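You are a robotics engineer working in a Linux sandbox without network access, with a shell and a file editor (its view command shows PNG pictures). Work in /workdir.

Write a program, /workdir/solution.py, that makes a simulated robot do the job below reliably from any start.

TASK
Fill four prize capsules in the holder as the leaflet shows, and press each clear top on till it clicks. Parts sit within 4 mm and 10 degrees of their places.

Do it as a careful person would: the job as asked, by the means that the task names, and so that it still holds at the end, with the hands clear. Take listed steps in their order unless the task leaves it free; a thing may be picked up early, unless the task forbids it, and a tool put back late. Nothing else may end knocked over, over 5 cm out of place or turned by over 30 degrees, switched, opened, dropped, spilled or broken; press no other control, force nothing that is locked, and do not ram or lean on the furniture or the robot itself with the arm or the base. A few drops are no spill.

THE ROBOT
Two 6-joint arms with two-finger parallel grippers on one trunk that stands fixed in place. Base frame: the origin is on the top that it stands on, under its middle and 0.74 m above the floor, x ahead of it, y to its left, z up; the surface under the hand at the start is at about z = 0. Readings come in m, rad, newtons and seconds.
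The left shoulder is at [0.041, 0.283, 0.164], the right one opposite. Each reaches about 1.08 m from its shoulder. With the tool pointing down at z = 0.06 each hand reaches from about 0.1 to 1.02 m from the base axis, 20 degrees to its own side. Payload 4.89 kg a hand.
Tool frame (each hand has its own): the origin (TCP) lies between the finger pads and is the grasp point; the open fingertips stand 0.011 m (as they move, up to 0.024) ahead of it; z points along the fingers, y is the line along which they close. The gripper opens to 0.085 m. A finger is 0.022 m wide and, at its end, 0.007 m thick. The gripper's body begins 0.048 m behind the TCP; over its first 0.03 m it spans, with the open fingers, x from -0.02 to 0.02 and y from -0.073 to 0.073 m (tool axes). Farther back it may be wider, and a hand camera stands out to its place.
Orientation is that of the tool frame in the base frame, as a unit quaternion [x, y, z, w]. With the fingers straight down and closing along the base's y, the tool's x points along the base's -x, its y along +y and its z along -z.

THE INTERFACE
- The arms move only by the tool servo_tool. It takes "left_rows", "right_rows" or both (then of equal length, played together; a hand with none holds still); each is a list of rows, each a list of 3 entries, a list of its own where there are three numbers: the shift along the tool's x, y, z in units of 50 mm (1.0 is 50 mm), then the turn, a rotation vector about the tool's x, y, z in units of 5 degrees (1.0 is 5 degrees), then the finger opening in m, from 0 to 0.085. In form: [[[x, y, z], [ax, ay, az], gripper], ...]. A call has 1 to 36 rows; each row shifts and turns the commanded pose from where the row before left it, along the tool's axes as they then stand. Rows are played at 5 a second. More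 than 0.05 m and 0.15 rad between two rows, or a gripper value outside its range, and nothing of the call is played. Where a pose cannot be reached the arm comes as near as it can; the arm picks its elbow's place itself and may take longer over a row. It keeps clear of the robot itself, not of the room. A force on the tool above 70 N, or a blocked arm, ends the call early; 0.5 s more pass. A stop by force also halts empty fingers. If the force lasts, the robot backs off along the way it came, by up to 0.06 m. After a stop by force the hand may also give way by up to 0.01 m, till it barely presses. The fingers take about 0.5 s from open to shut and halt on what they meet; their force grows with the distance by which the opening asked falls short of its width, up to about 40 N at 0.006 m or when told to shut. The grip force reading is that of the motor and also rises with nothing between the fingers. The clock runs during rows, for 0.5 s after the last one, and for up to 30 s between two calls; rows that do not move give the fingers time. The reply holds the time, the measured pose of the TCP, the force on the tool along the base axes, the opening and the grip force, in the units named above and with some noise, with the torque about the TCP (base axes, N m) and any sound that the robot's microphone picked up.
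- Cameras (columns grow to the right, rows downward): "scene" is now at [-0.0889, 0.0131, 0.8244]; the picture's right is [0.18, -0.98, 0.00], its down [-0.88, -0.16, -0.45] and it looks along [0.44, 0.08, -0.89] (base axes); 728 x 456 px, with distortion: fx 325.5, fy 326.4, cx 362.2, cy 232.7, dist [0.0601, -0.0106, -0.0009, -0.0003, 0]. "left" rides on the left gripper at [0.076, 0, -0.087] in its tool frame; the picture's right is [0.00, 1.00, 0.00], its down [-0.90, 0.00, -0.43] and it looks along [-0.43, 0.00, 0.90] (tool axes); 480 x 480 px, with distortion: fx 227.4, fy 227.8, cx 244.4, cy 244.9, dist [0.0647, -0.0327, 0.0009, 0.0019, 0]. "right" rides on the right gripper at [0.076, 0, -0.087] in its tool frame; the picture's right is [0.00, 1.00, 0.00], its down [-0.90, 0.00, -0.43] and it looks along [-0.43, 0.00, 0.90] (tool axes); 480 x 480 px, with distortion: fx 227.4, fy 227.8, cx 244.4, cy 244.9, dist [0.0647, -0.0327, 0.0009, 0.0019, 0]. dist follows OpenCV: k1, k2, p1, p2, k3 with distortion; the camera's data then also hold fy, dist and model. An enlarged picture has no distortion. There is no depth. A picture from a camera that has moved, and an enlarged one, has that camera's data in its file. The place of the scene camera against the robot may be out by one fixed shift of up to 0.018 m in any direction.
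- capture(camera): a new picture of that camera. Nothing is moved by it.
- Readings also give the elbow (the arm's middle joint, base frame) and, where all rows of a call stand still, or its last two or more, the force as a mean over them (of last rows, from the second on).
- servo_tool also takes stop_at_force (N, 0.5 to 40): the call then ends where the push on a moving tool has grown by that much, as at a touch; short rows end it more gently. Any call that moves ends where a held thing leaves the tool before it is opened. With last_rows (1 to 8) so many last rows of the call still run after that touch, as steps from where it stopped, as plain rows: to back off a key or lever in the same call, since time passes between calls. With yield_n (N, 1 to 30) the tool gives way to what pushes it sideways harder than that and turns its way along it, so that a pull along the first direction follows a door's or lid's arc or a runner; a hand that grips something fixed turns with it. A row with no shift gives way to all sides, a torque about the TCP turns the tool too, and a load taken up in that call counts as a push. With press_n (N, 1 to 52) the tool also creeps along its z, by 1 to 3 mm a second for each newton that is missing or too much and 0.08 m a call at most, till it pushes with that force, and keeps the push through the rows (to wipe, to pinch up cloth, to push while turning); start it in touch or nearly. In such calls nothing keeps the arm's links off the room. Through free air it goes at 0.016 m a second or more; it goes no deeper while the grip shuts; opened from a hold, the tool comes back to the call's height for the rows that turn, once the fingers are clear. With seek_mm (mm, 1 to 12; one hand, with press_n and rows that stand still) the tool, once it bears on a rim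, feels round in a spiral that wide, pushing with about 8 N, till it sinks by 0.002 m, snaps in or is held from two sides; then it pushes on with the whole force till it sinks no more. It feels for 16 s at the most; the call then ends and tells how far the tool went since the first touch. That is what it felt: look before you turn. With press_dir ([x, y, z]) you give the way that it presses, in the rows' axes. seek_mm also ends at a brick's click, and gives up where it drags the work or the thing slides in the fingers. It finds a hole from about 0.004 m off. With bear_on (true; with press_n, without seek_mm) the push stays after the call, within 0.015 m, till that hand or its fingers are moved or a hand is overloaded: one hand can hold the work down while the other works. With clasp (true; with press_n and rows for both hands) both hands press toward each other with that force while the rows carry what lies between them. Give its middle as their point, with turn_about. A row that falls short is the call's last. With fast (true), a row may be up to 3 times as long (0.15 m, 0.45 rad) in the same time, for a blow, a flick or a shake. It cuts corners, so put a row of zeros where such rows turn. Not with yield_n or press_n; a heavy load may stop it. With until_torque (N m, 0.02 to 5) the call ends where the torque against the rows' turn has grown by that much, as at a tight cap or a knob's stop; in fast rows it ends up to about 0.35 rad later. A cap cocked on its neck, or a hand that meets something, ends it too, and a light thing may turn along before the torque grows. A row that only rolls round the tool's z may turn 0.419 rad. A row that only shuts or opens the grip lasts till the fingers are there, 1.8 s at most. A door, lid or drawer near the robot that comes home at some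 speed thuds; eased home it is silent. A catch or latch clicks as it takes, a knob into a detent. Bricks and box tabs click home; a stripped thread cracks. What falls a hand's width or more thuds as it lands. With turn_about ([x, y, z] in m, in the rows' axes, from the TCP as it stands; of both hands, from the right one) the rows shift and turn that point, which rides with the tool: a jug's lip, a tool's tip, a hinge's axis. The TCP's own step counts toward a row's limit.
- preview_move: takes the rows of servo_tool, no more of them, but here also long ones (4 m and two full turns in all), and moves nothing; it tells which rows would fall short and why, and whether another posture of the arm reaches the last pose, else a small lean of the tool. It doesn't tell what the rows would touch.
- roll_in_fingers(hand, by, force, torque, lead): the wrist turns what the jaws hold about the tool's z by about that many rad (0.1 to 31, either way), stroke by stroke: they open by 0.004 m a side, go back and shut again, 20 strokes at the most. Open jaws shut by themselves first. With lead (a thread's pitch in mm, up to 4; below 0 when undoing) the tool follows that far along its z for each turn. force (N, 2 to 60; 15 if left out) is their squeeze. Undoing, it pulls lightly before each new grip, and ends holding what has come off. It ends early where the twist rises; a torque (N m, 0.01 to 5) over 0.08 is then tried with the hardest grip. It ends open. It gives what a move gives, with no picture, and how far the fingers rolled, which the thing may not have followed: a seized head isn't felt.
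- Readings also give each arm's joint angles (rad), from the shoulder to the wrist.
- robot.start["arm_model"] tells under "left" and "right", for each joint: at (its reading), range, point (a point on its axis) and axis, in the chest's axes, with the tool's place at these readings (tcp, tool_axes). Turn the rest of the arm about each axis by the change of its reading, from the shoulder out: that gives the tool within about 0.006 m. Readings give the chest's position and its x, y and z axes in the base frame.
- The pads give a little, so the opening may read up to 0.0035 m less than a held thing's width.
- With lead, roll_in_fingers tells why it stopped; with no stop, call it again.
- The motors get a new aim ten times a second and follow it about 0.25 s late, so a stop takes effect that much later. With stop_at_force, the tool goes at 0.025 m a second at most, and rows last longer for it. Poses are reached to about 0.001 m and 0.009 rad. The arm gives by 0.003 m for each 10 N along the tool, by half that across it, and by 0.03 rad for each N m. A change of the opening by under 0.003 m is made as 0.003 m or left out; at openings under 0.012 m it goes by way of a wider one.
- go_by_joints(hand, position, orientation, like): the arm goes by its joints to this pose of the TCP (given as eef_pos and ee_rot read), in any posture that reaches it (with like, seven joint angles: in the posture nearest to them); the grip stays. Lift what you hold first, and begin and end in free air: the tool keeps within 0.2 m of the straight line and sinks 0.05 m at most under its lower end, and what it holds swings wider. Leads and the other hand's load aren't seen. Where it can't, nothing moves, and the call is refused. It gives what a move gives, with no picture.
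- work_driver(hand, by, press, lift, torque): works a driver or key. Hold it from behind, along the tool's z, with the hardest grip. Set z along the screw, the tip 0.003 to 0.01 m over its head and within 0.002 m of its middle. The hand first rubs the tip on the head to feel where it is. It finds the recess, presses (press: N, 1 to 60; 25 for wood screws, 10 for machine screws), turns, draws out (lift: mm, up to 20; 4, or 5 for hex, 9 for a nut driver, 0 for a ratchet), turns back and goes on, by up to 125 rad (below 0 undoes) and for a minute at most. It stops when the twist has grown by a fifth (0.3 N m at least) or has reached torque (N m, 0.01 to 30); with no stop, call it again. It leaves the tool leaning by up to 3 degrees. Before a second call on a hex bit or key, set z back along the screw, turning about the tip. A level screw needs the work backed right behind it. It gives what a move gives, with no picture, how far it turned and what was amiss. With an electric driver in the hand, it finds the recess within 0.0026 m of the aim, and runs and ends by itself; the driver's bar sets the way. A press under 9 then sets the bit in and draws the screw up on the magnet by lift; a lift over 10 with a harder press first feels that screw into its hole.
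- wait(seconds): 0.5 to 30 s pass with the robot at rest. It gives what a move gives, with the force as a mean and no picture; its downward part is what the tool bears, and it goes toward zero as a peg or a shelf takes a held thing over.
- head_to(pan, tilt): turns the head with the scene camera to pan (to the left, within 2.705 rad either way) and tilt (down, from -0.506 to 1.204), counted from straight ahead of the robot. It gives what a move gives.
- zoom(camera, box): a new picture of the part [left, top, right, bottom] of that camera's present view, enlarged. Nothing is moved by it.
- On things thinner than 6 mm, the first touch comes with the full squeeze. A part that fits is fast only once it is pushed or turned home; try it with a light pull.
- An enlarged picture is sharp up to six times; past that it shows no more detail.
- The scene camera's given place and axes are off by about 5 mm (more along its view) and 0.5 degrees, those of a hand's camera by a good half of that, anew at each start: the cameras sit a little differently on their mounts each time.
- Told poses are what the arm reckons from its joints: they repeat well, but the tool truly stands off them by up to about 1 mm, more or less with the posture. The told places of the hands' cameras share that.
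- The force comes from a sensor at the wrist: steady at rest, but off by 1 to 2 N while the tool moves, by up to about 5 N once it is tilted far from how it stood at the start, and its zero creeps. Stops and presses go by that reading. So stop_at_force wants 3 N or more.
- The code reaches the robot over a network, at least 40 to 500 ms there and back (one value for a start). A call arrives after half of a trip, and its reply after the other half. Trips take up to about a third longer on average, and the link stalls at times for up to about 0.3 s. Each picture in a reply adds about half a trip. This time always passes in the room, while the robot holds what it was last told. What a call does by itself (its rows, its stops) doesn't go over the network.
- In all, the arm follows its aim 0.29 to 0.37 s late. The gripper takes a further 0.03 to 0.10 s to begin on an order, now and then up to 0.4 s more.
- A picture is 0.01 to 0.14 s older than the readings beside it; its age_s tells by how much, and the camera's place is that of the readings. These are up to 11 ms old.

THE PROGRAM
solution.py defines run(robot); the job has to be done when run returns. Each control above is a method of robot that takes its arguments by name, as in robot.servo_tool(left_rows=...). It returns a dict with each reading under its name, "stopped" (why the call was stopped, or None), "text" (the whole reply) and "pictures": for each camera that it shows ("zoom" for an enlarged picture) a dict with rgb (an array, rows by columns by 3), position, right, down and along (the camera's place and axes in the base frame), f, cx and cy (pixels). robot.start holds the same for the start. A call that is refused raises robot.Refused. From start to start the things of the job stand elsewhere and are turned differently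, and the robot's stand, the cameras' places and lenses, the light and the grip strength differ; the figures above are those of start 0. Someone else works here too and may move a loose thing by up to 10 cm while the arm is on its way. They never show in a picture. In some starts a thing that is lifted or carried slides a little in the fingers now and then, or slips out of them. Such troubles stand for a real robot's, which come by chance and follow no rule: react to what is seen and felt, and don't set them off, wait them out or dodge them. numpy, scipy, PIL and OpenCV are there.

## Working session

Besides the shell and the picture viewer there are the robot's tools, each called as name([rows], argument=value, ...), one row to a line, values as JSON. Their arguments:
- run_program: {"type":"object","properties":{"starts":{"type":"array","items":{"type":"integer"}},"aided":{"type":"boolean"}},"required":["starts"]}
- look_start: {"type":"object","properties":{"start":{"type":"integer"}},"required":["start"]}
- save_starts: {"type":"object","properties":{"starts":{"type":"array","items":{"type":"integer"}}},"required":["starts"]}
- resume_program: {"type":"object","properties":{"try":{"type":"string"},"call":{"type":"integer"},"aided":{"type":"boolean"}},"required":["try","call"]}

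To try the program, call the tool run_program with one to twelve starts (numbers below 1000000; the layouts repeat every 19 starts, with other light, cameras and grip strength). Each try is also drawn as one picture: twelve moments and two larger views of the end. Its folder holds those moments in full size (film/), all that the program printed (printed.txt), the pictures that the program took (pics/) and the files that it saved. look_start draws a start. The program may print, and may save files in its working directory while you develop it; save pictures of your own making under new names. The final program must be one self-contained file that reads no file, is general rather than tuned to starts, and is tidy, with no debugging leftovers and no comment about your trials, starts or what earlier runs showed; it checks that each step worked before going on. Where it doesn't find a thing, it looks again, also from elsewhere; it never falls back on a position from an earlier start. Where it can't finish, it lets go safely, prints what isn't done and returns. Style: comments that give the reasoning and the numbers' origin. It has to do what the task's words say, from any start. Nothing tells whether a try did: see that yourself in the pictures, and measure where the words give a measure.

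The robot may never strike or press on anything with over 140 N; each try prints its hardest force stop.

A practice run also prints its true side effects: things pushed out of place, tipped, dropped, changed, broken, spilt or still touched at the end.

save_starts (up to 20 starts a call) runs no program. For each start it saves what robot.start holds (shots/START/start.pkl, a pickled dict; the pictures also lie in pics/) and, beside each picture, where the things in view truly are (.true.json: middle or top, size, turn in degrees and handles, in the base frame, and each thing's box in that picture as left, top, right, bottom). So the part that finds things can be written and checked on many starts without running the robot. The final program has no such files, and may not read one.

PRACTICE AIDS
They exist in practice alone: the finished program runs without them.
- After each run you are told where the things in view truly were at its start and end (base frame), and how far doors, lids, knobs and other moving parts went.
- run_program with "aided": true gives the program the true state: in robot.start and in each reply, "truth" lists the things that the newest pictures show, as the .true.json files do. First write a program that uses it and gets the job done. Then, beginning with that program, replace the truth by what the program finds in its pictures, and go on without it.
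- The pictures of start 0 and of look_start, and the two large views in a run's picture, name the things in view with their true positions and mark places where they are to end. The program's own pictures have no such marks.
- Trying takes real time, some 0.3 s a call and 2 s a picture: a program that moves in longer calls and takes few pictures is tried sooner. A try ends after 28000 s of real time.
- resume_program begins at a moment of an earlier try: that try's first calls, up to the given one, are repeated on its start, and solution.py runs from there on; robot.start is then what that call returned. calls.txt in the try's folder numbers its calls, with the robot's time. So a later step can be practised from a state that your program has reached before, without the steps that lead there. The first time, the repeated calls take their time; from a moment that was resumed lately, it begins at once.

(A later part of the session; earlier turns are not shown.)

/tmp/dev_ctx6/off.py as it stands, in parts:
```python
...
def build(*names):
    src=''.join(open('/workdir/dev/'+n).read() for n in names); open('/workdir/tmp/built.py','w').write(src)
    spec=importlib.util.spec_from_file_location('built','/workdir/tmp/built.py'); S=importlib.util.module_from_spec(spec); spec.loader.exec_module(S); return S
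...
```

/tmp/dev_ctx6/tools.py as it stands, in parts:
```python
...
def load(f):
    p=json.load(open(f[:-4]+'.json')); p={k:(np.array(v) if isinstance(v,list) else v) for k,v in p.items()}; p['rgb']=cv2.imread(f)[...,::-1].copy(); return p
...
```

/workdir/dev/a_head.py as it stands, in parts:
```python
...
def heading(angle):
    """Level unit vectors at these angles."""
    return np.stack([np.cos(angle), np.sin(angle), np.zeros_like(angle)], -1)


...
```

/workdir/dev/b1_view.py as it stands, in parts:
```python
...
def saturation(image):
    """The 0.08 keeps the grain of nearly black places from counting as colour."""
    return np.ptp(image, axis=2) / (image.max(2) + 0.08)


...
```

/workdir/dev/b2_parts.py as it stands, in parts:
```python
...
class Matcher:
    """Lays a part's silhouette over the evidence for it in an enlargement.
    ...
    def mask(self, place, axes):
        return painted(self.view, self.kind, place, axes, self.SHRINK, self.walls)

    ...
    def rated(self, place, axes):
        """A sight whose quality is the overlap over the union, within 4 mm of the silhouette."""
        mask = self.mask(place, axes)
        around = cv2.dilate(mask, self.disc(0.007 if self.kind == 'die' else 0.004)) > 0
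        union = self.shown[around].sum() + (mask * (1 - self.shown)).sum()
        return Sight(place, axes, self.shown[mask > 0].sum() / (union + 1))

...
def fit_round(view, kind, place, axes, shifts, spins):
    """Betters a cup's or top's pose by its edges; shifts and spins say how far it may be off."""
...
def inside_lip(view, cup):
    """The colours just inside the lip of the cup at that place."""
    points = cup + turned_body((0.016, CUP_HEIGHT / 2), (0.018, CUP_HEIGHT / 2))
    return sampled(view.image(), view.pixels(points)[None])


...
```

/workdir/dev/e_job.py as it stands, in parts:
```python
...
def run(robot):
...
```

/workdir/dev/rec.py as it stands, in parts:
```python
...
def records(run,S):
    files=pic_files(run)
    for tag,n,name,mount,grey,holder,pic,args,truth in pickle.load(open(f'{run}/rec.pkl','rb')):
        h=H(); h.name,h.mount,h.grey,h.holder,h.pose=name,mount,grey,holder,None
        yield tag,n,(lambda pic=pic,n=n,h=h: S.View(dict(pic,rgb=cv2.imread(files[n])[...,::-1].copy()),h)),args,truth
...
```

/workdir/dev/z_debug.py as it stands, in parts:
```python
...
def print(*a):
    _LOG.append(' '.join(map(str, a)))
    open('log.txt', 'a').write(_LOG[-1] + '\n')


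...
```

```bash
cd /workdir; f(){ awk -v a=$2 -v b=$3 '{n=substr($1,2)+0; if ($1 ~ /^\[/) on=(n>=a&&n<=b); if(on) print}' runs/064_start$1/log.txt | cut -c1-175; }; echo 150; f 150 538 620; echo; echo 153; f 153 420 460
```

```text
150
[538 912s]  held top q 0.90 moved [-0.3, 0.2, -0.0] err [1.3, 0.2, 0.5] tilt 0/0 | exp err [1.0, -0.0, 0.5] tilt 0/0 gap 0.0508 16.8
[540 912s] CHAOS top [ 0.043 -0.043]
[541 918s]   servo {} chaos [0.334, 0.057, 0.0669] [-0.9, -6.5, 7.0]
Trying again: the top slipped out of the fingers.
[541 918s] RECOVER [0.334, 0.057, 0.067, 0.0, 0.0] chaos
[545 921s] note 1 top(0.12,-0.13)1.1 top(0.05,-0.32)0.4 top(0.01,0.35)0.4 top(0.42,0.19)1.0
[545 921s] rummage top
[548 924s]  lie top r [0.356, 0.05, 0.021] q 0.45 err [19.0, 5.4, -18.5] tilt 180/54
[548 924s]  veil True [0.07 0.16 0.67]
[548 924s]  slid [0.372, 0.088, 0.027] q 0.00 err [34.9, 42.6, -13.0] tilt 48/54
[551 928s]  veil True [0.08 0.16 0.69]
[551 928s]  under star q 0.84 off 1.8 turn 11 err [-0.4, -1.6, -2.5] yaw 68 tilt 0/21
[554 932s]  veil True [0.09 0.17 0.71]
[554 932s] pick top right [0.333, 0.058, 0.054, 0.0, 0.0]
Trying again: the top slipped out of the fingers.
[559 948s] RECOVER [0.333, 0.058, 0.069, 0.0, 0.0] 
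[563 952s] note 1 top(0.12,-0.13)1.1 top(0.05,-0.32)0.4 top(0.01,0.35)0.4 top(0.42,0.19)0.9
[563 952s] rummage top
[566 954s]  lie top r [0.363, 0.053, 0.021] q 0.41 err [25.5, 6.8, -18.0] tilt 0/56
[566 954s]  veil True [0.06 0.17 0.68]
[566 954s]  slid [0.303, 0.096, 0.027] q 0.00 err [-29.5, -46.4, -16.5] tilt 48/0
[571 968s]  lie top l [0.417, 0.19, 0.014] q 0.75 err [0.9, -0.3, 0.0] tilt 0/0
[574 973s]  lie top l [0.417, 0.19, 0.014] q 0.72 err [0.6, -0.2, 0.0] tilt 0/0
[577 981s]  lie top l [0.417, 0.189, 0.014] q 0.80 err [0.8, -0.6, 0.0] tilt 0/0
[580 985s]  lie top l [0.417, 0.19, 0.014] q 0.81 err [0.8, -0.3, 0.0] tilt 0/0
[580 985s] pick top left [0.417, 0.19, 0.023, -1.92, 0.0]
[586 997s]  held top q 0.42 moved [-0.9, 0.6, 1.0] err [0.6, -1.4, -1.1] tilt 1/0 | exp err [0.3, -0.3, -0.1] tilt 0/0 gap 0.0504 17.1
Trying again: the left hand cannot get to [ 0.33  0.06  0.07 -1.92  0.  ].
[586 997s] RECOVER [0.416, 0.19, 0.065, -1.92, 0.0] 
[586 997s]  aside 0.0
[591 1009s]  put short 0.7 [0.1, -0.1, 0.7] [0.405, 0.241, 0.022, -1.92, 0.002]
[596 1015s] note 1 top(0.12,-0.13)1.1 top(0.05,-0.32)0.4 top(0.01,0.35)0.4 top(0.33,0.06)1.0 top(0.41,0.24)1.1
[601 1028s]  lie top r [0.114, -0.131, 0.014] q 0.88 err [0.5, -0.4, 0.0] tilt 0/0
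[601 1028s] pick top right [0.114, -0.131, 0.023, 0.0, 0.0]
[607 1040s]  held top q 0.93 moved [0.2, 0.2, 0.0] err [0.8, -0.0, -0.2] tilt 0/0 | exp err [1.0, -0.2, -0.2] tilt 0/0 gap 0.0504 16.9
Trying again: the right hand cannot get to [0.33 0.06 0.07 0.   0.  ].
[607 1040s] RECOVER [0.115, -0.131, 0.065, 0.0, 0.0] 
[607 1040s]  aside 0.01
[612 1052s]  put short 1.2 [0.6, 0.2, 1.1] [0.195, -0.053, 0.022, 0.0, 0.009]
[617 1058s] note 1 top(0.05,-0.32)0.4 top(0.01,0.35)0.4 top(0.33,0.06)1.0 top(0.41,0.24)1.1 top(0.20,-0.05)1.0
[620 1062s]  lie top r [0.196, -0.053, 0.014] q 0.82 err [0.5, 0.2, 0.0] tilt 0/0

153
[421 664s] CHAOS top [ 0.041 -0.044]
[422 672s]   servo {} chaos [0.3314, -0.0944, 0.0664] [0.2, -0.2, -0.5]
Trying again: the top slipped out of the fingers.
[422 672s] RECOVER [0.331, -0.094, 0.066, 1.92, 0.0] chaos
[426 675s] note 1 top(0.28,-0.16)1.2
[426 675s] rummage top
[429 678s]  lie top r [0.345, -0.109, 0.02] q 0.38 err [-5.2, 7.5, -15.2] tilt 157/45
[429 678s]  veil False [0.05 0.54 0.72]
[429 678s]  slid [0.349, -0.118, 0.036] q 0.62 err [-0.5, -1.7, 0.3] tilt 47/45
[441 700s] pick top right [0.346, -0.112, 0.04, -0.919, 0.0]
[447 711s]  held top q 0.75 moved [0.5, -0.8, 0.0] err [-0.3, -1.0, 0.2] tilt 43/45 | exp err [0.6, -0.9, 0.2] tilt 43/45 gap 0.0495 18.6
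[447 711s]  aside 0.0
[452 721s]  put short 1.2 [-0.8, 0.3, 0.8] [0.36, -0.195, 0.031, -0.873, 0.0]
[457 728s]  lie top r [0.361, -0.198, 0.014] q 0.89 err [0.1, -1.4, 0.0] tilt 0/0
[457 728s] pick top right [0.361, -0.198, 0.023, -0.873, 0.0]
Trying again: the fingers met something on their way to the top.
[459 733s] RECOVER [0.362, -0.198, 0.039, -0.873, 0.0] stopped in row 8 (right hand): the force on the tool changed by as much as was asked; the 
```

```bash
cd /workdir; f(){ awk -v a=$2 -v b=$3 '{n=substr($1,2)+0; if ($1 ~ /^\[/) on=(n>=a&&n<=b); if(on) print}' runs/064_start$1/log.txt | cut -c1-160; }; f 153 459 480; f 153 620 750 | grep -v "servo\|held"; echo 154; f 154 510 560
```

```text
[459 733s] RECOVER [0.362, -0.198, 0.039, -0.873, 0.0] stopped in row 8 (right hand): the force on the tool changed by as much as was asked; the 
[464 738s] note 1 top(0.28,-0.15)1.2 top(0.35,-0.25)1.1 top(0.36,-0.20)1.0
[467 742s]  lie top r [0.345, -0.251, 0.014] q 0.91 err [-0.1, -1.0, 0.0] tilt 0/0
[467 742s] pick top right [0.345, -0.251, 0.023, -1.222, 0.0]
[473 754s]  held top q 0.92 moved [-0.1, -0.6, 0.2] err [-0.9, -1.3, 0.2] tilt 0/0 | exp err [-0.4, -1.1, 0.4] tilt 0/0 gap 0.0508 19.3
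[475 754s] CHAOS top [ 0.043 -0.042]
[476 758s]   servo {} chaos [0.333, -0.0926, 0.0656] [0.5, 0.2, -1.1]
Trying again: the top slipped out of the fingers.
[476 758s] RECOVER [0.333, -0.093, 0.066, -1.222, 0.0] chaos
[480 762s] note 1 top(0.28,-0.16)1.2 top(0.36,-0.17)0.9
[480 762s] rummage top
[656 1043s] note 12 top(0.28,-0.16)1.0
[656 1043s] rummage top
[659 1051s]  lie top r [0.284, -0.157, 0.021] q 0.60 err [2.7, -2.8, 8.0] tilt 0/180
[659 1051s]  veil False [0.61 0.69 0.79]
[659 1051s]  slid [0.287, -0.062, 0.027] q 0.00 err [-44.9, 29.7, -16.6] tilt 47/0
[662 1058s]  lie top r [0.282, -0.146, 0.014] q 0.61 err [1.1, 7.7, 0.0] tilt 0/180
[665 1064s]  lie top r [0.281, -0.155, 0.013] q 0.61 err [0.1, -0.9, -0.8] tilt 177/180
[668 1074s]  lie top r [0.282, -0.156, 0.012] q 0.79 err [0.8, -1.6, -1.5] tilt 178/180
[671 1080s]  lie top r [0.281, -0.156, 0.014] q 0.56 err [0.0, -1.6, 0.0] tilt 180/180
[671 1080s] pick top right [0.29, -0.171, 0.033, -1.047, 1.05]
[677 1093s]  aside -0.75
Trying again: the top slipped out of the fingers.
[682 1100s] note 1 top(0.28,-0.21)1.1
[685 1104s]  lie top r [0.289, -0.211, 0.014] q 0.61 no truth
[688 1110s]  lie top r [0.282, -0.205, 0.014] q 0.72 no truth
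[691 1117s]  lie top r [0.282, -0.204, 0.014] q 0.79 no truth
[694 1124s]  lie top r [0.282, -0.204, 0.014] q 0.56 no truth
[694 1124s] pick top right [0.288, -0.221, 0.033, -1.222, 1.05]
[700 1135s]  aside -0.75
[705 1148s]  put short 1.1 [-0.5, 0.2, 0.9] [0.283, -0.221, 0.041, -0.873, -0.75]
[711 1159s]  lie top r [0.275, -0.202, 0.014] q 0.68 err [-0.2, -0.3, 0.0] tilt 0/0
[714 1164s]  lie top r [0.275, -0.203, 0.014] q 0.87 err [0.4, -1.0, 0.0] tilt 0/0
[717 1167s]  lie top r [0.275, -0.203, 0.014] q 0.86 err [0.3, -0.8, 0.0] tilt 0/0
[717 1167s] pick top right [0.275, -0.203, 0.023, 0.698, 0.0]
[729 1186s]  put short 0.9 [0.7, 0.0, 0.5] [0.248, -0.092, 0.055, 0.698, 0.0]
[734 1192s]  veil True [0.03 0.09 0.23]
[734 1192s]  under heart q 0.88 off 1.0 turn -1 err [-0.0, -0.8, -0.0] yaw 3 tilt 0/0
[740 1202s]   TEXT heard: snap
All four capsules are filled and closed.
[743 1210s] end
154
[510 829s]  held top q 0.88 moved [-0.1, 0.6, -0.4] err [0.9, 1.5, -0.0] tilt 0/0 | exp err [1.1, 0.9, -0.4] tilt 0/0 gap 0.0508 19.2
[512 829s] CHAOS top [0.043 0.039]
[513 834s]   servo {} chaos [0.2333, 0.0405, 0.0671] [2.8, -6.0, 5.3]
Trying again: the top slipped out of the fingers.
[513 834s] RECOVER [0.233, 0.04, 0.067, 0.524, 0.0] chaos
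[517 838s] note 1 top(0.38,-0.31)1.0 top(0.06,-0.22)1.0 top(0.35,0.12)1.1
[517 838s] rummage top
[520 841s]  lie top r [0.228, 0.105, 0.021] q 0.42 err [-15.1, 72.4, -19.5] tilt 0/35
[520 841s]  veil True [0.08 0.18 0.76]
[520 841s]  slid [0.25, 0.039, 0.035] q 0.00 err [7.0, 6.3, -5.6] tilt 48/35
[523 845s]  veil True [0.09 0.18 0.78]
[523 845s]  under flower q 0.59 off 2.6 turn 1 err [-0.0, 1.5, -0.0] yaw -3 tilt 0/0
[526 848s]  veil True [0.08 0.18 0.75]
[526 848s] pick top right [0.231, 0.042, 0.054, 0.524, 0.0]
[532 863s]  held top q 0.28 moved [0.1, 0.0, 0.4] err [-10.0, 7.7, 3.3] tilt 0/52 | exp err [-9.9, 7.7, 3.7] tilt 0/52 gap 0.0576 29.8
[532 863s]  aside 0.0
Trying again: the top slipped out of the fingers.
[536 872s] RECOVER [0.258, -0.158, 0.047, 0.524, 0.0] stopped in row 5 (right hand): the force on the tool changed by as much as was asked; the 
[541 877s] note 1 top(0.06,-0.22)1.0 top(0.35,0.12)1.1 top(0.38,-0.31)1.0 top(0.28,-0.15)1.0 top(0.18,-0.19)0.5
[544 881s]  lie top r [0.289, -0.146, 0.014] q 0.61 err [7.2, 9.0, 0.0] tilt 0/180
[547 886s]  lie top r [0.281, -0.153, 0.014] q 0.66 err [-0.8, 2.4, 0.0] tilt 180/180
[550 894s]  lie top r [0.282, -0.154, 0.014] q 0.66 err [-0.3, 1.2, 0.0] tilt 180/180
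[553 899s]  lie top r [0.282, -0.154, 0.014] q 0.64 err [-0.0, 0.6, 0.0] tilt 180/180
[553 899s] pick top right [0.291, -0.17, 0.033, -1.047, 1.05]
[559 910s]  held top q 0.38 moved [1.4, 0.4, 1.1] err [-0.1, 1.3, 0.2] tilt 179/179 | exp err [0.3, -0.3, -0.4] tilt 180/179 gap 0.0500 19.0
[559 910s]  aside -0.75
```

```bash
cd /workdir; f(){ awk -v a=$2 -v b=$3 '{n=substr($1,2)+0; if ($1 ~ /^\[/) on=(n>=a&&n<=b); if(on) print}' runs/064_start$1/log.txt | cut -c1-150; }; grep "under star\|lie star" runs/064_start153/log.txt | tail -8 | cut -c1-150; echo 155; f 155 420 446;  f 155 453 520 | grep -v "servo\|held"; echo; grep -h "veil True" runs/061_*/log.txt runs/05[0-8]_*/log.txt | sed 's/.*\[\(.*\)\]/\1/' | awk '{print $3}' | sort -n | awk '{a[NR]=$1} END{print NR, a[int(NR*.5)], a[int(NR*.9)], a[int(NR*.97)], a[int(NR*.99)], a[NR]}'
```

```text
[228 370s]  lie star r [0.304, -0.228, 0.008] q 0.92 err [-0.3, -1.3, 0.0] yaw 71 tilt 0/0
[231 373s]  lie star r [0.304, -0.227, 0.008] q 0.95 err [-0.2, -0.9, 0.0] yaw 71 tilt 0/0
[251 404s]  lie star r [0.336, -0.092, 0.019] q 0.92 err [-0.3, -1.3, -0.0] yaw 71 tilt 0/0
[263 419s]  lie star r [0.332, -0.093, 0.019] q 0.92 err [-0.7, -1.4, -0.0] yaw -1 tilt 0/0
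[554 904s]  under star q 0.89 off 1.7 turn -4 err [0.1, -1.1, -1.0] yaw 1 tilt 0/8
155
[420 690s] CHAOS top [0.042 0.042]
[421 698s]   servo {} chaos [0.3315, 0.0917, 0.0664] [1.0, 0.4, 0.9]
Trying again: the top slipped out of the fingers.
[421 698s] RECOVER [0.332, 0.092, 0.066, -1.396, 0.0] chaos
[425 701s] note 1 top(0.02,-0.11)1.1 top(0.38,-0.26)1.1 top(0.33,0.19)1.2
[425 701s] rummage top
[428 704s]  lie top l [0.382, 0.069, 0.021] q 0.53 err [5.7, -13.0, -6.0] tilt 0/46
[428 704s]  veil False [0.59 0.77 0.86]
[428 704s]  slid [0.376, 0.081, 0.027] q 0.00 err [-0.1, -0.6, -0.8] tilt 47/46
[431 709s]  lie top l [0.409, -0.09, 0.021] q 0.00 err [33.2, 171.0, 8.0] tilt 0/0
[431 709s]  veil False [0.55 0.68 0.75]
[431 709s]  slid [0.36, -0.032, 0.027] q 0.65 err [-15.8, -113.7, -0.3] tilt 48/46
Trying again: the top is not where it was seen.
[434 713s] RECOVER [0.356, -0.026, 0.082, -0.984, 0.0] 
[437 715s] note 1 top(0.02,-0.11)1.1 top(0.38,-0.26)1.1 top(0.33,0.19)1.2 top(0.37,0.09)1.1
Trying again: there is no way to grip the top.
[437 715s] RECOVER [0.382, -0.069, 0.181, -1.047, 0.0] 
[440 719s] note 1 top(0.02,-0.11)1.1 top(0.38,-0.26)1.1 top(0.33,0.18)1.2 top(0.37,0.08)1.2
[445 730s]  lie top r [0.376, -0.261, 0.014] q 0.87 err [-0.3, -0.3, 0.0] tilt 0/0
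[445 730s] pick top right [0.376, -0.261, 0.023, 0.0, 0.0]
[453 741s] CHAOS top [0.041 0.042]
Trying again: the top slipped out of the fingers.
[454 748s] RECOVER [0.33, 0.091, 0.064, -0.524, 0.0] chaos
[458 752s] note 1 top(0.02,-0.11)1.1 top(0.38,0.08)1.6 top(0.33,0.19)1.1
[458 752s] rummage top
[461 755s]  lie top r [0.388, 0.094, 0.021] q 0.53 err [13.2, 8.7, -3.5] tilt 0/34
[461 755s]  veil False [0.14 0.81 0.89]
[461 755s]  slid [0.378, 0.077, 0.027] q 0.00 err [3.4, -8.5, 1.8] tilt 47/34
[464 760s]  lie top r [0.186, 0.084, 0.021] q 0.52 err [-150.1, -99.8, 8.0] tilt 0/180
[464 760s]  veil False [0.62 0.7  0.74]
[464 760s]  slid [0.276, 0.051, 0.027] q 0.00 err [-92.5, -33.2, -15.0] tilt 48/4
[467 764s]  lie top r [0.392, 0.003, 0.021] q 0.39 err [16.9, -81.8, -3.5] tilt 0/34
[467 764s]  veil False [0.62 0.7  0.75]
[467 764s]  slid [0.373, -0.02, 0.027] q 0.00 err [-1.6, -105.2, 2.0] tilt 47/34
[470 769s]  lie top r [0.303, -0.057, 0.021] q 0.40 err [-65.7, -140.7, -20.5] tilt 0/4
[470 769s]  veil False [0.62 0.72 0.77]
[470 769s]  slid [0.263, -0.04, 0.027] q 0.00 err [-106.3, -124.3, -15.1] tilt 48/4
[473 778s]  lie top r [0.014, -0.112, 0.014] q 0.86 err [-0.2, -1.0, 0.0] tilt 0/0
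[473 778s] pick top right [0.014, -0.112, 0.023, 1.047, 0.0]
Trying again: the right hand cannot get to [0.33 0.09 0.06 1.75 0.  ].
[482 800s] RECOVER [0.334, 0.087, 0.05, 1.742, 0.018] 
[482 800s]  aside 0.01
[487 812s]  put short 0.8 [-0.4, -0.6, -0.3] [0.321, -0.116, 0.022, 1.745, 0.006]
[492 818s] note 1 top(0.38,0.08)1.6 top(0.33,0.19)1.1 top(0.32,-0.12)1.1
[495 822s]  lie top r [0.321, -0.117, 0.014] q 0.92 err [-0.5, -1.0, 0.0] tilt 0/0
[495 822s] pick top right [0.321, -0.117, 0.023, 1.745, 0.0]
[509 848s]  put short 0.3 [-0.0, -0.0, 0.3] [0.332, 0.091, 0.055, 2.094, 0.0]
[514 854s]  veil False [0.04 0.81 0.85]
Trying again: the top is not where it was seen.
[514 854s] RECOVER [0.312, 0.125, 0.078, 2.094, 0.0] 
[517 856s] note 1 top(0.36,0.14)1.3 top(0.33,0.20)0.9

143 0.2 0.28 0.33 0.35 0.39
```

```bash
cd /workdir; cat dev/rec.py dev/off.py; grep -n "def fit_outlines" -A48 dev/b1_view.py; nproc
```

```text
"""Helpers to replay the pictures of a run offline."""
import sys,os,glob,re,pickle,numpy as np,cv2
sys.path.insert(0,'/workdir/dev')
def pic_files(run):
    calls=[l.split() for l in open(f'{run}/calls.txt') if l[0].isdigit()]
    ns=[int(c[0]) for c in calls if c[-1]=='zoom']
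    fs=glob.glob(f'{run}/pics/*zoom*.png')
    def key(f):
        b=os.path.basename(f); m=re.findall(r'\d+',b); return (int(m[0]),len(b),b)
    fs.sort(key=key)
    ns=ns[len(ns)-len(fs):]
    return dict(zip(ns,fs))
class H: pass
def records(run,S):
    files=pic_files(run)
    for tag,n,name,mount,grey,holder,pic,args,truth in pickle.load(open(f'{run}/rec.pkl','rb')):
        h=H(); h.name,h.mount,h.grey,h.holder,h.pose=name,mount,grey,holder,None
        yield tag,n,(lambda pic=pic,n=n,h=h: S.View(dict(pic,rgb=cv2.imread(files[n])[...,::-1].copy()),h)),args,truth
if __name__=='__main__':
    # rec.py out cols size run:n,n,n run:n,...
    fs=[]
    for a in sys.argv[4:]:
        r,ns=a.split(':'); f=pic_files(glob.glob(f'/workdir/runs/{r}')[0]); fs+=[f[int(n)] for n in ns.split(',')]
    os.system(f'python3 /workdir/tmp/sheet.py {" ".join(sys.argv[1:4])} {" ".join(fs)}')
import sys,os,glob,json,pickle,time,importlib.util,numpy as np,cv2
sys.path.insert(0,'/workdir/dev')
from tools import load,grid
np.set_printoptions(suppress=True,linewidth=200,precision=4)
def build(*names):
    src=''.join(open('/workdir/dev/'+n).read() for n in names); open('/workdir/tmp/built.py','w').write(src)
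    spec=importlib.util.spec_from_file_location('built','/workdir/tmp/built.py'); S=importlib.util.module_from_spec(spec); spec.loader.exec_module(S); return S
class FakeHand:
    def __init__(s,side): s.side=side; s.pose=None; s.mount=np.zeros(6); s.grey=np.full(3,180.)
def survey(S,run):
    V=[]
    for side,n in ((1,'left'),(-1,'right')):
        h=FakeHand(side); vs=[S.View(load(f),h) for f in sorted(glob.glob(f'{run}/pics/*_{n}.png'))[1:5]]
        h.grey=np.median(np.concatenate([v.rgb[:270].reshape(-1,3) for v in vs]),0); V+=vs
    return V
105:def fit_outlines(outlines, guess, spread, reaches):
106-    """Fits values so that convex outlines fall on edges of the pictures.
107-
108-    An outline is (image, sign, points, project), and project(values, points) gives pixels.
109-    In each round the outermost points are matched with edges within reach.  The spread says
110-    how far the guess is trusted.  Returns the values and the share of the outlines that fits.
111-    """
112-    values, spread = np.array(guess, float), np.array(spread, float)
113-    for reach in reaches:
114-        marks = []
115-        for image, sign, points, project in outlines:
116-            pixels = project(values, points)
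117-            rim = (pixels @ WAYS.T).argmax(0)
118-            offset, found = edges_near(image, sign, pixels[rim], reach)
119-            marks.append((project, points[rim][found], WAYS[found],
120-                          ((pixels[rim] * WAYS).sum(1) + offset)[found]))
121-
122-        def misses(trial):
123-            return np.concatenate([(project(trial, points) * ways).sum(1) - edge
124-                                   for project, points, ways, edge in marks])
125-        for _ in range(4):
126-            miss = misses(values)
127-            slopes = np.column_stack([misses(values + 0.01 * step) - miss for step in np.diag(spread)]) / 0.01
128-            weighted = slopes.T / (1 + (miss / max(1.0, reach / 5)) ** 2)
129-            # Neighbouring edges err alike, so some thirty of them count as one against the guess.
130-            values = values - spread * np.linalg.solve(weighted @ slopes + 30 * np.eye(len(values)),
131-                                                       weighted @ miss + 30 * (values - guess) / spread)
132-    return values, (abs(misses(values)) < 1.5).sum() / (len(WAYS) * len(outlines))
133-
134-
135-# ------------------------------------------------------------------ the holder
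136-
137-def on_holder(holder, points):
138-    return points @ about_z(holder[2]).T + [holder[0], holder[1], 0.0]
139-
140-
141-def ring_middle(holder, colour):
142-    return on_holder(holder, np.r_[RINGS[colour], PLATE_TOP])
143-
144-
145-def off_plate(holder, points):
146-    """The level distance from the holder's plate; below 0 over it."""
147-    return to_box((points[..., :2] - holder[:2]) @ about_z(holder[2])[:2, :2], 0.0, PLATE_HALF)
148-
149-
150-def fit_holder(views, holder):
151-    """Finds the camera's mount and the holder's place together from several sides.
152-
153-    A mount error turns with the wrist and the holder does not, which tells the two apart.
2
```

```bash
cd /workdir; cat > tmp/t44.py <<'E'
import sys,glob,itertools,time; sys.path.insert(0,'/workdir/dev')
from off import *; import rec
from multiprocessing import Pool
S=build('a_head.py','b1_view.py','b2_parts.py')
def hooked(view,ring):
    out=[]
    for aside,height,count,ts in ((0.013,0.04,8,0.15),(0.025,0.036,12,0.05),(0.049,0.027,20,0.05)):
        o=[]
        for way in S.heading(np.arange(count)*2*np.pi/count):
            axes=cv2.Rodrigues(0.83*np.cross(S.UP,way))[0]
            o.append(S.fit_round(view,'top',np.r_[ring[:2],height]+aside*way,axes,np.diag([0.004,0.004,0.002]),np.array([0.2*S.UP,ts*np.cross(S.UP,way)])))
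        out.append(max(o,key=lambda s:s.quality))
    return out
def one(run):
    out=[]; done=set()
    for tag,n,view,args,truth in rec.records(run,S):
        if tag in('top','lie') and args[0]=='top' and n not in done and abs(args[1][2]-S.PLATE_TOP)<1e-6 and truth:
            done.add(n); v=view(); ring=args[1]; ss=hooked(v,ring)
            t=[a for a in truth or [] if 'top' in a['name']]; t=min(t,key=lambda a:np.linalg.norm(a['centre']-ring)) if t else None
            if t is None: continue
            M=S.Matcher(v,'top',ring,True)
            sat=S.saturation(S.inside_lip(v,ring+0.014*S.UP))
            out.append(dict(run=run[-12:],n=n,true=np.array(t['centre'])-ring,tilt=t['tilt'],share=float((sat<0.5).mean()),c=[(s.quality,s.place-ring,np.degrees(np.arccos(s.axes[2,2])),M.rated(*s[:2]).quality,float(M.shown[M.mask(*s[:2])>0].mean())) for s in ss]))
    return out
if __name__=='__main__':
  R=sum(Pool(2).map(one,sorted(glob.glob('/workdir/runs/06[34]_*'))+['/workdir/runs/059_start116'],1),[])
  pickle.dump(R,open('/workdir/tmp/t44.pkl','wb'))
E
time python3 tmp/t44.py; python3 - <<'E'
import pickle,numpy as np
R=pickle.load(open('/workdir/tmp/t44.pkl','rb')); print(len(R))
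for r in R:
    lean=25<r['tilt']<70 and np.hypot(*r['true'][:2])<0.06
    if lean or max(c[0] for c in r['c'])>0.55:
        print('LEAN' if lean else '    ',r['run'],r['n'],np.round(r['true']*1e3).astype(int),r['tilt'],'sh %.2f'%r['share'],' | '.join('q%.2f e%2.0f t%.0f r%.2f m%.2f'%(c[0],min(99,np.linalg.norm(c[1]-r['true'])*1e3),c[2],c[3],c[4]) for c in r['c']))
E
```

```text
100
LEAN 063_start150 497 [-49   3  19] 45 sh 0.04 q0.38 e52 t51 r0.04 m0.04 | q0.28 e50 t47 r0.03 m0.03 | q0.72 e 2 t47 r0.78 m0.97
LEAN 063_start150 500 [-49   3  19] 45 sh 0.00 q0.40 e45 t54 r0.00 m0.00 | q0.28 e57 t47 r0.03 m0.03 | q0.45 e 1 t47 r0.78 m0.87
LEAN 063_start150 503 [-49   3  19] 45 sh 0.04 q0.40 e57 t53 r0.03 m0.04 | q0.32 e45 t48 r0.10 m0.11 | q0.72 e 2 t47 r0.78 m0.97
LEAN 063_start150 522 [-24 -11  28] 47 sh 0.47 q0.32 e26 t46 r0.20 m0.21 | q0.75 e 1 t47 r0.51 m0.54 | q0.45 e76 t48 r0.08 m0.08
LEAN 063_start150 525 [-24 -11  28] 47 sh 0.45 q0.38 e25 t51 r0.22 m0.24 | q0.73 e 1 t47 r0.65 m0.73 | q0.45 e26 t47 r0.61 m0.72
LEAN 063_start150 528 [-24 -11  28] 47 sh 0.49 q0.30 e16 t48 r0.19 m0.21 | q0.73 e 1 t47 r0.51 m0.54 | q0.45 e76 t48 r0.08 m0.09
     063_start153 310 [28 84  6] 180 sh 0.00 q0.40 e99 t52 r0.00 m0.00 | q0.37 e99 t47 r0.00 m0.00 | q0.60 e55 t48 r0.21 m0.23
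     063_start153 345 [ 1  1 37] 0 sh 1.00 q0.65 e 8 t50 r0.57 m0.60 | q0.47 e11 t49 r0.54 m0.60 | q0.52 e53 t48 r0.29 m0.33
     063_start153 351 [ 1  1 37] 0 sh 1.00 q0.57 e 8 t49 r0.57 m0.60 | q0.35 e27 t48 r0.40 m0.43 | q0.52 e54 t48 r0.17 m0.20
LEAN 063_start153 367 [-11 -21  28] 49 sh 0.48 q0.42 e29 t53 r0.09 m0.10 | q0.63 e 1 t47 r0.41 m0.45 | q0.48 e36 t48 r0.70 m0.88
LEAN 063_start153 370 [-11 -21  28] 49 sh 0.49 q0.37 e15 t47 r0.06 m0.06 | q0.70 e 1 t48 r0.30 m0.31 | q0.55 e72 t47 r0.14 m0.14
LEAN 063_start153 373 [-11 -21  28] 49 sh 0.49 q0.43 e27 t54 r0.10 m0.11 | q0.63 e 1 t47 r0.41 m0.44 | q0.45 e31 t48 r0.70 m0.90
     064_start150 349 [141  45  10] 11 sh 0.02 q0.45 e99 t52 r0.02 m0.02 | q0.25 e99 t48 r0.05 m0.05 | q0.57 e99 t47 r0.12 m0.13
LEAN 064_start150 548 [  4 -13  32] 54 sh 0.78 q0.73 e 1 t51 r0.55 m0.59 | q0.40 e35 t48 r0.23 m0.26 | q0.42 e57 t48 r0.46 m0.52
LEAN 064_start150 566 [  5 -12  32] 56 sh 0.73 q0.45 e19 t48 r0.39 m0.43 | q0.38 e35 t48 r0.20 m0.22 | q0.45 e62 t48 r0.03 m0.03
     064_start153 404 [-51 -61   6] 180 sh 0.08 q0.42 e76 t53 r0.02 m0.02 | q0.38 e71 t48 r0.08 m0.08 | q0.58 e99 t48 r0.01 m0.01
LEAN 064_start153 429 [ 18 -23  27] 45 sh 0.45 q0.37 e27 t47 r0.19 m0.21 | q0.62 e 2 t47 r0.58 m0.61 | q0.52 e79 t47 r0.01 m0.01
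LEAN 064_start154 520 [ 11 -10  33] 35 sh 0.78 q0.75 e 0 t36 r0.23 m0.24 | q0.48 e11 t48 r0.26 m0.28 | q0.47 e43 t48 r0.28 m0.33
LEAN 064_start155 428 [ 45 -10  20] 46 sh 0.04 q0.38 e57 t48 r0.00 m0.00 | q0.32 e65 t48 r0.01 m0.01 | q0.50 e 1 t47 r0.80 m0.92
     064_start155 431 [45 74 20] 46 sh 0.04 q0.45 e91 t51 r0.02 m0.02 | q0.30 e78 t48 r0.09 m0.09 | q0.65 e99 t48 r0.33 m0.37
LEAN 064_start155 461 [43 -6 17] 34 sh 0.23 q0.35 e36 t48 r0.15 m0.17 | q0.37 e36 t47 r0.25 m0.28 | q0.48 e 9 t47 r0.73 m0.98
LEAN 064_start156 399 [21 10 28] 48 sh 0.45 q0.43 e10 t46 r0.29 m0.32 | q0.78 e 1 t47 r0.45 m0.47 | q0.45 e32 t47 r0.48 m0.54
LEAN 064_start157 404 [ 28 -12  27] 44 sh 0.37 q0.35 e28 t49 r0.12 m0.13 | q0.43 e 2 t47 r0.59 m0.64 | q0.45 e21 t47 r0.66 m0.78
LEAN 059_start116 383 [22 -8 28] 49 sh 0.47 q0.43 e20 t47 r0.13 m0.14 | q0.73 e 1 t47 r0.46 m0.47 | q0.43 e30 t47 r0.49 m0.55
real	0m58.370s
user	1m42.011s
sys	0m0.185s
```

```bash
cd /workdir; cat dev/a_head.py; grep -n "def sampled" -A6 dev/b1_view.py;  grep -n "def turned_body" -A6 dev/*.py | head -12; grep -n "WAYS =" dev/*.py
```

```text
"""Fill four prize capsules in their holder, as the leaflet shows, and click the tops on.

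The leaflet's steps: each cup on the ring of its own colour; heart into blue, die into
pink; star into green, flower into yellow; a clear top on each.

The hand cameras do all the seeing.  A survey from above finds holder, leaflet and parts,
and the holder's rings then serve to calibrate each camera.  Every part is measured from
close by before it is gripped, again in the fingers, and once more where it has been put.

Lengths are in metres and angles in radians, in the base frame unless said otherwise.
"""
import collections
import contextlib
import itertools

import cv2
import numpy as np
from scipy.optimize import minimize
from scipy.spatial.transform import Rotation

UP = np.array([0.0, 0.0, 1.0])
NONE = np.zeros((0, 3))

# ------------------------------------------------------------------ what is to be built
# Sizes were measured on the parts with the hand cameras and the fingers.

# The holder's frame: x points from the pink and blue rings to the yellow and green ones.
RINGS = {'green': (0.042, -0.042), 'yellow': (0.042, 0.042),
         'blue': (-0.042, -0.042), 'pink': (-0.042, 0.042)}
PRIZES = {'heart': 'blue', 'die': 'pink', 'star': 'green', 'flower': 'yellow'}
PLATE_HALF, PLATE_TOP = 0.083, 0.008
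RING_INSIDE, RING_OUTSIDE, RING_TOP = 0.0162, 0.02875, 0.015
CUP_RADIUS, CUP_HEIGHT, CUP_FLOOR, LIP_INSIDE = 0.025, 0.028, 0.004, 0.01925
TOP_RADIUS, TOP_HEIGHT = 0.0256, 0.027
TOP_SEAT = 0.031                 # height of a top's rim as it lies loose on its cup
LEAFLET_HALF, LEAFLET_BACK, LEAFLET_HEIGHT = 0.21, 0.193, 0.265


class Trouble(Exception):
    """A step did not work; the caller may try it anew."""


class Stuck(Exception):
    """Nothing is left to try."""


def called(kind):
    """A kind of part in words; cups go by their colours."""
    return f'{kind} cup' if kind in RINGS else kind


def wrapped(angle, period=2 * np.pi):
    """The angle brought to within half a period of zero."""
    return (angle + period / 2) % period - period / 2


def about_z(angle):
    return Rotation.from_rotvec(angle * UP).as_matrix()


def heading(angle):
    """Level unit vectors at these angles."""
    return np.stack([np.cos(angle), np.sin(angle), np.zeros_like(angle)], -1)


def length(vectors):
    return np.sqrt((vectors * vectors).sum(-1))


def to_box(points, middle, half):
    beyond = abs(points - middle) - half
    return length(np.maximum(beyond, 0)) + np.minimum(beyond.max(-1), 0)

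18:def sampled(image, pixels):
19-    pixels = pixels.astype(np.float32)
20-    return cv2.remap(image, pixels[..., 0], pixels[..., 1], cv2.INTER_LINEAR,
21-                     borderMode=cv2.BORDER_REPLICATE)
22-
23-
24-def saturation(image):
dev/b1_view.py:81:def turned_body(*profile):
dev/b1_view.py-82-    """Points of a round body from its profile of (radius, height)."""
dev/b1_view.py-83-    spokes = heading(np.arange(120) * np.pi / 60)
dev/b1_view.py-84-    return np.vstack([radius * spokes + height * UP for radius, height in profile])
dev/b1_view.py-85-
dev/b1_view.py-86-
dev/b1_view.py-87-def edges_near(image, sign, pixels, reach):
dev/b1_view.py:7:WAYS = heading(np.arange(60) * np.pi / 30)[:, :2]
```

```bash
cd /workdir/dev; grep -n "slid_off\|def leaning\|veiled\|top_on" a_head.py b*.py c_move.py d_survey.py e_job.py z_debug.py
```

```text
b2_parts.py:88:def leaning(axes):
b2_parts.py:265:def slid_off(view, cup):
b2_parts.py:313:def veiled(view, cup):
b2_parts.py:318:def unveiled(view, cup):
e_job.py:200:    def top_on(self, view, colour):
e_job.py:202:        there = veiled(view, self.seat(self.hand, colour, colour))
e_job.py:214:                sights += [self.top_on(view, colour), slid_off(view, middle)]
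e_job.py:247:            sight = self.top_on(view, table.ring_at(thing.place))
e_job.py:639:        sight = Matcher(unveiled(view, cup), kind, prize.place, True).lying([prize.axes], PLATE_TOP + CUP_FLOOR)
z_debug.py:97:_wrap('veiled', _v)
z_debug.py:106:_wrap('unveiled', _u)
z_debug.py:107:_unveiled = unveiled
z_debug.py:110:def unveiled(view, cup):
z_debug.py:111:    r = _unveiled(view, cup)
z_debug.py:305:_wrap('slid_off', lambda r, v, c: _say(' slid', np.round(r.place, 3).tolist(), f'q {r.quality:.2f}', _diff('top', r.place, r.axes)))
```

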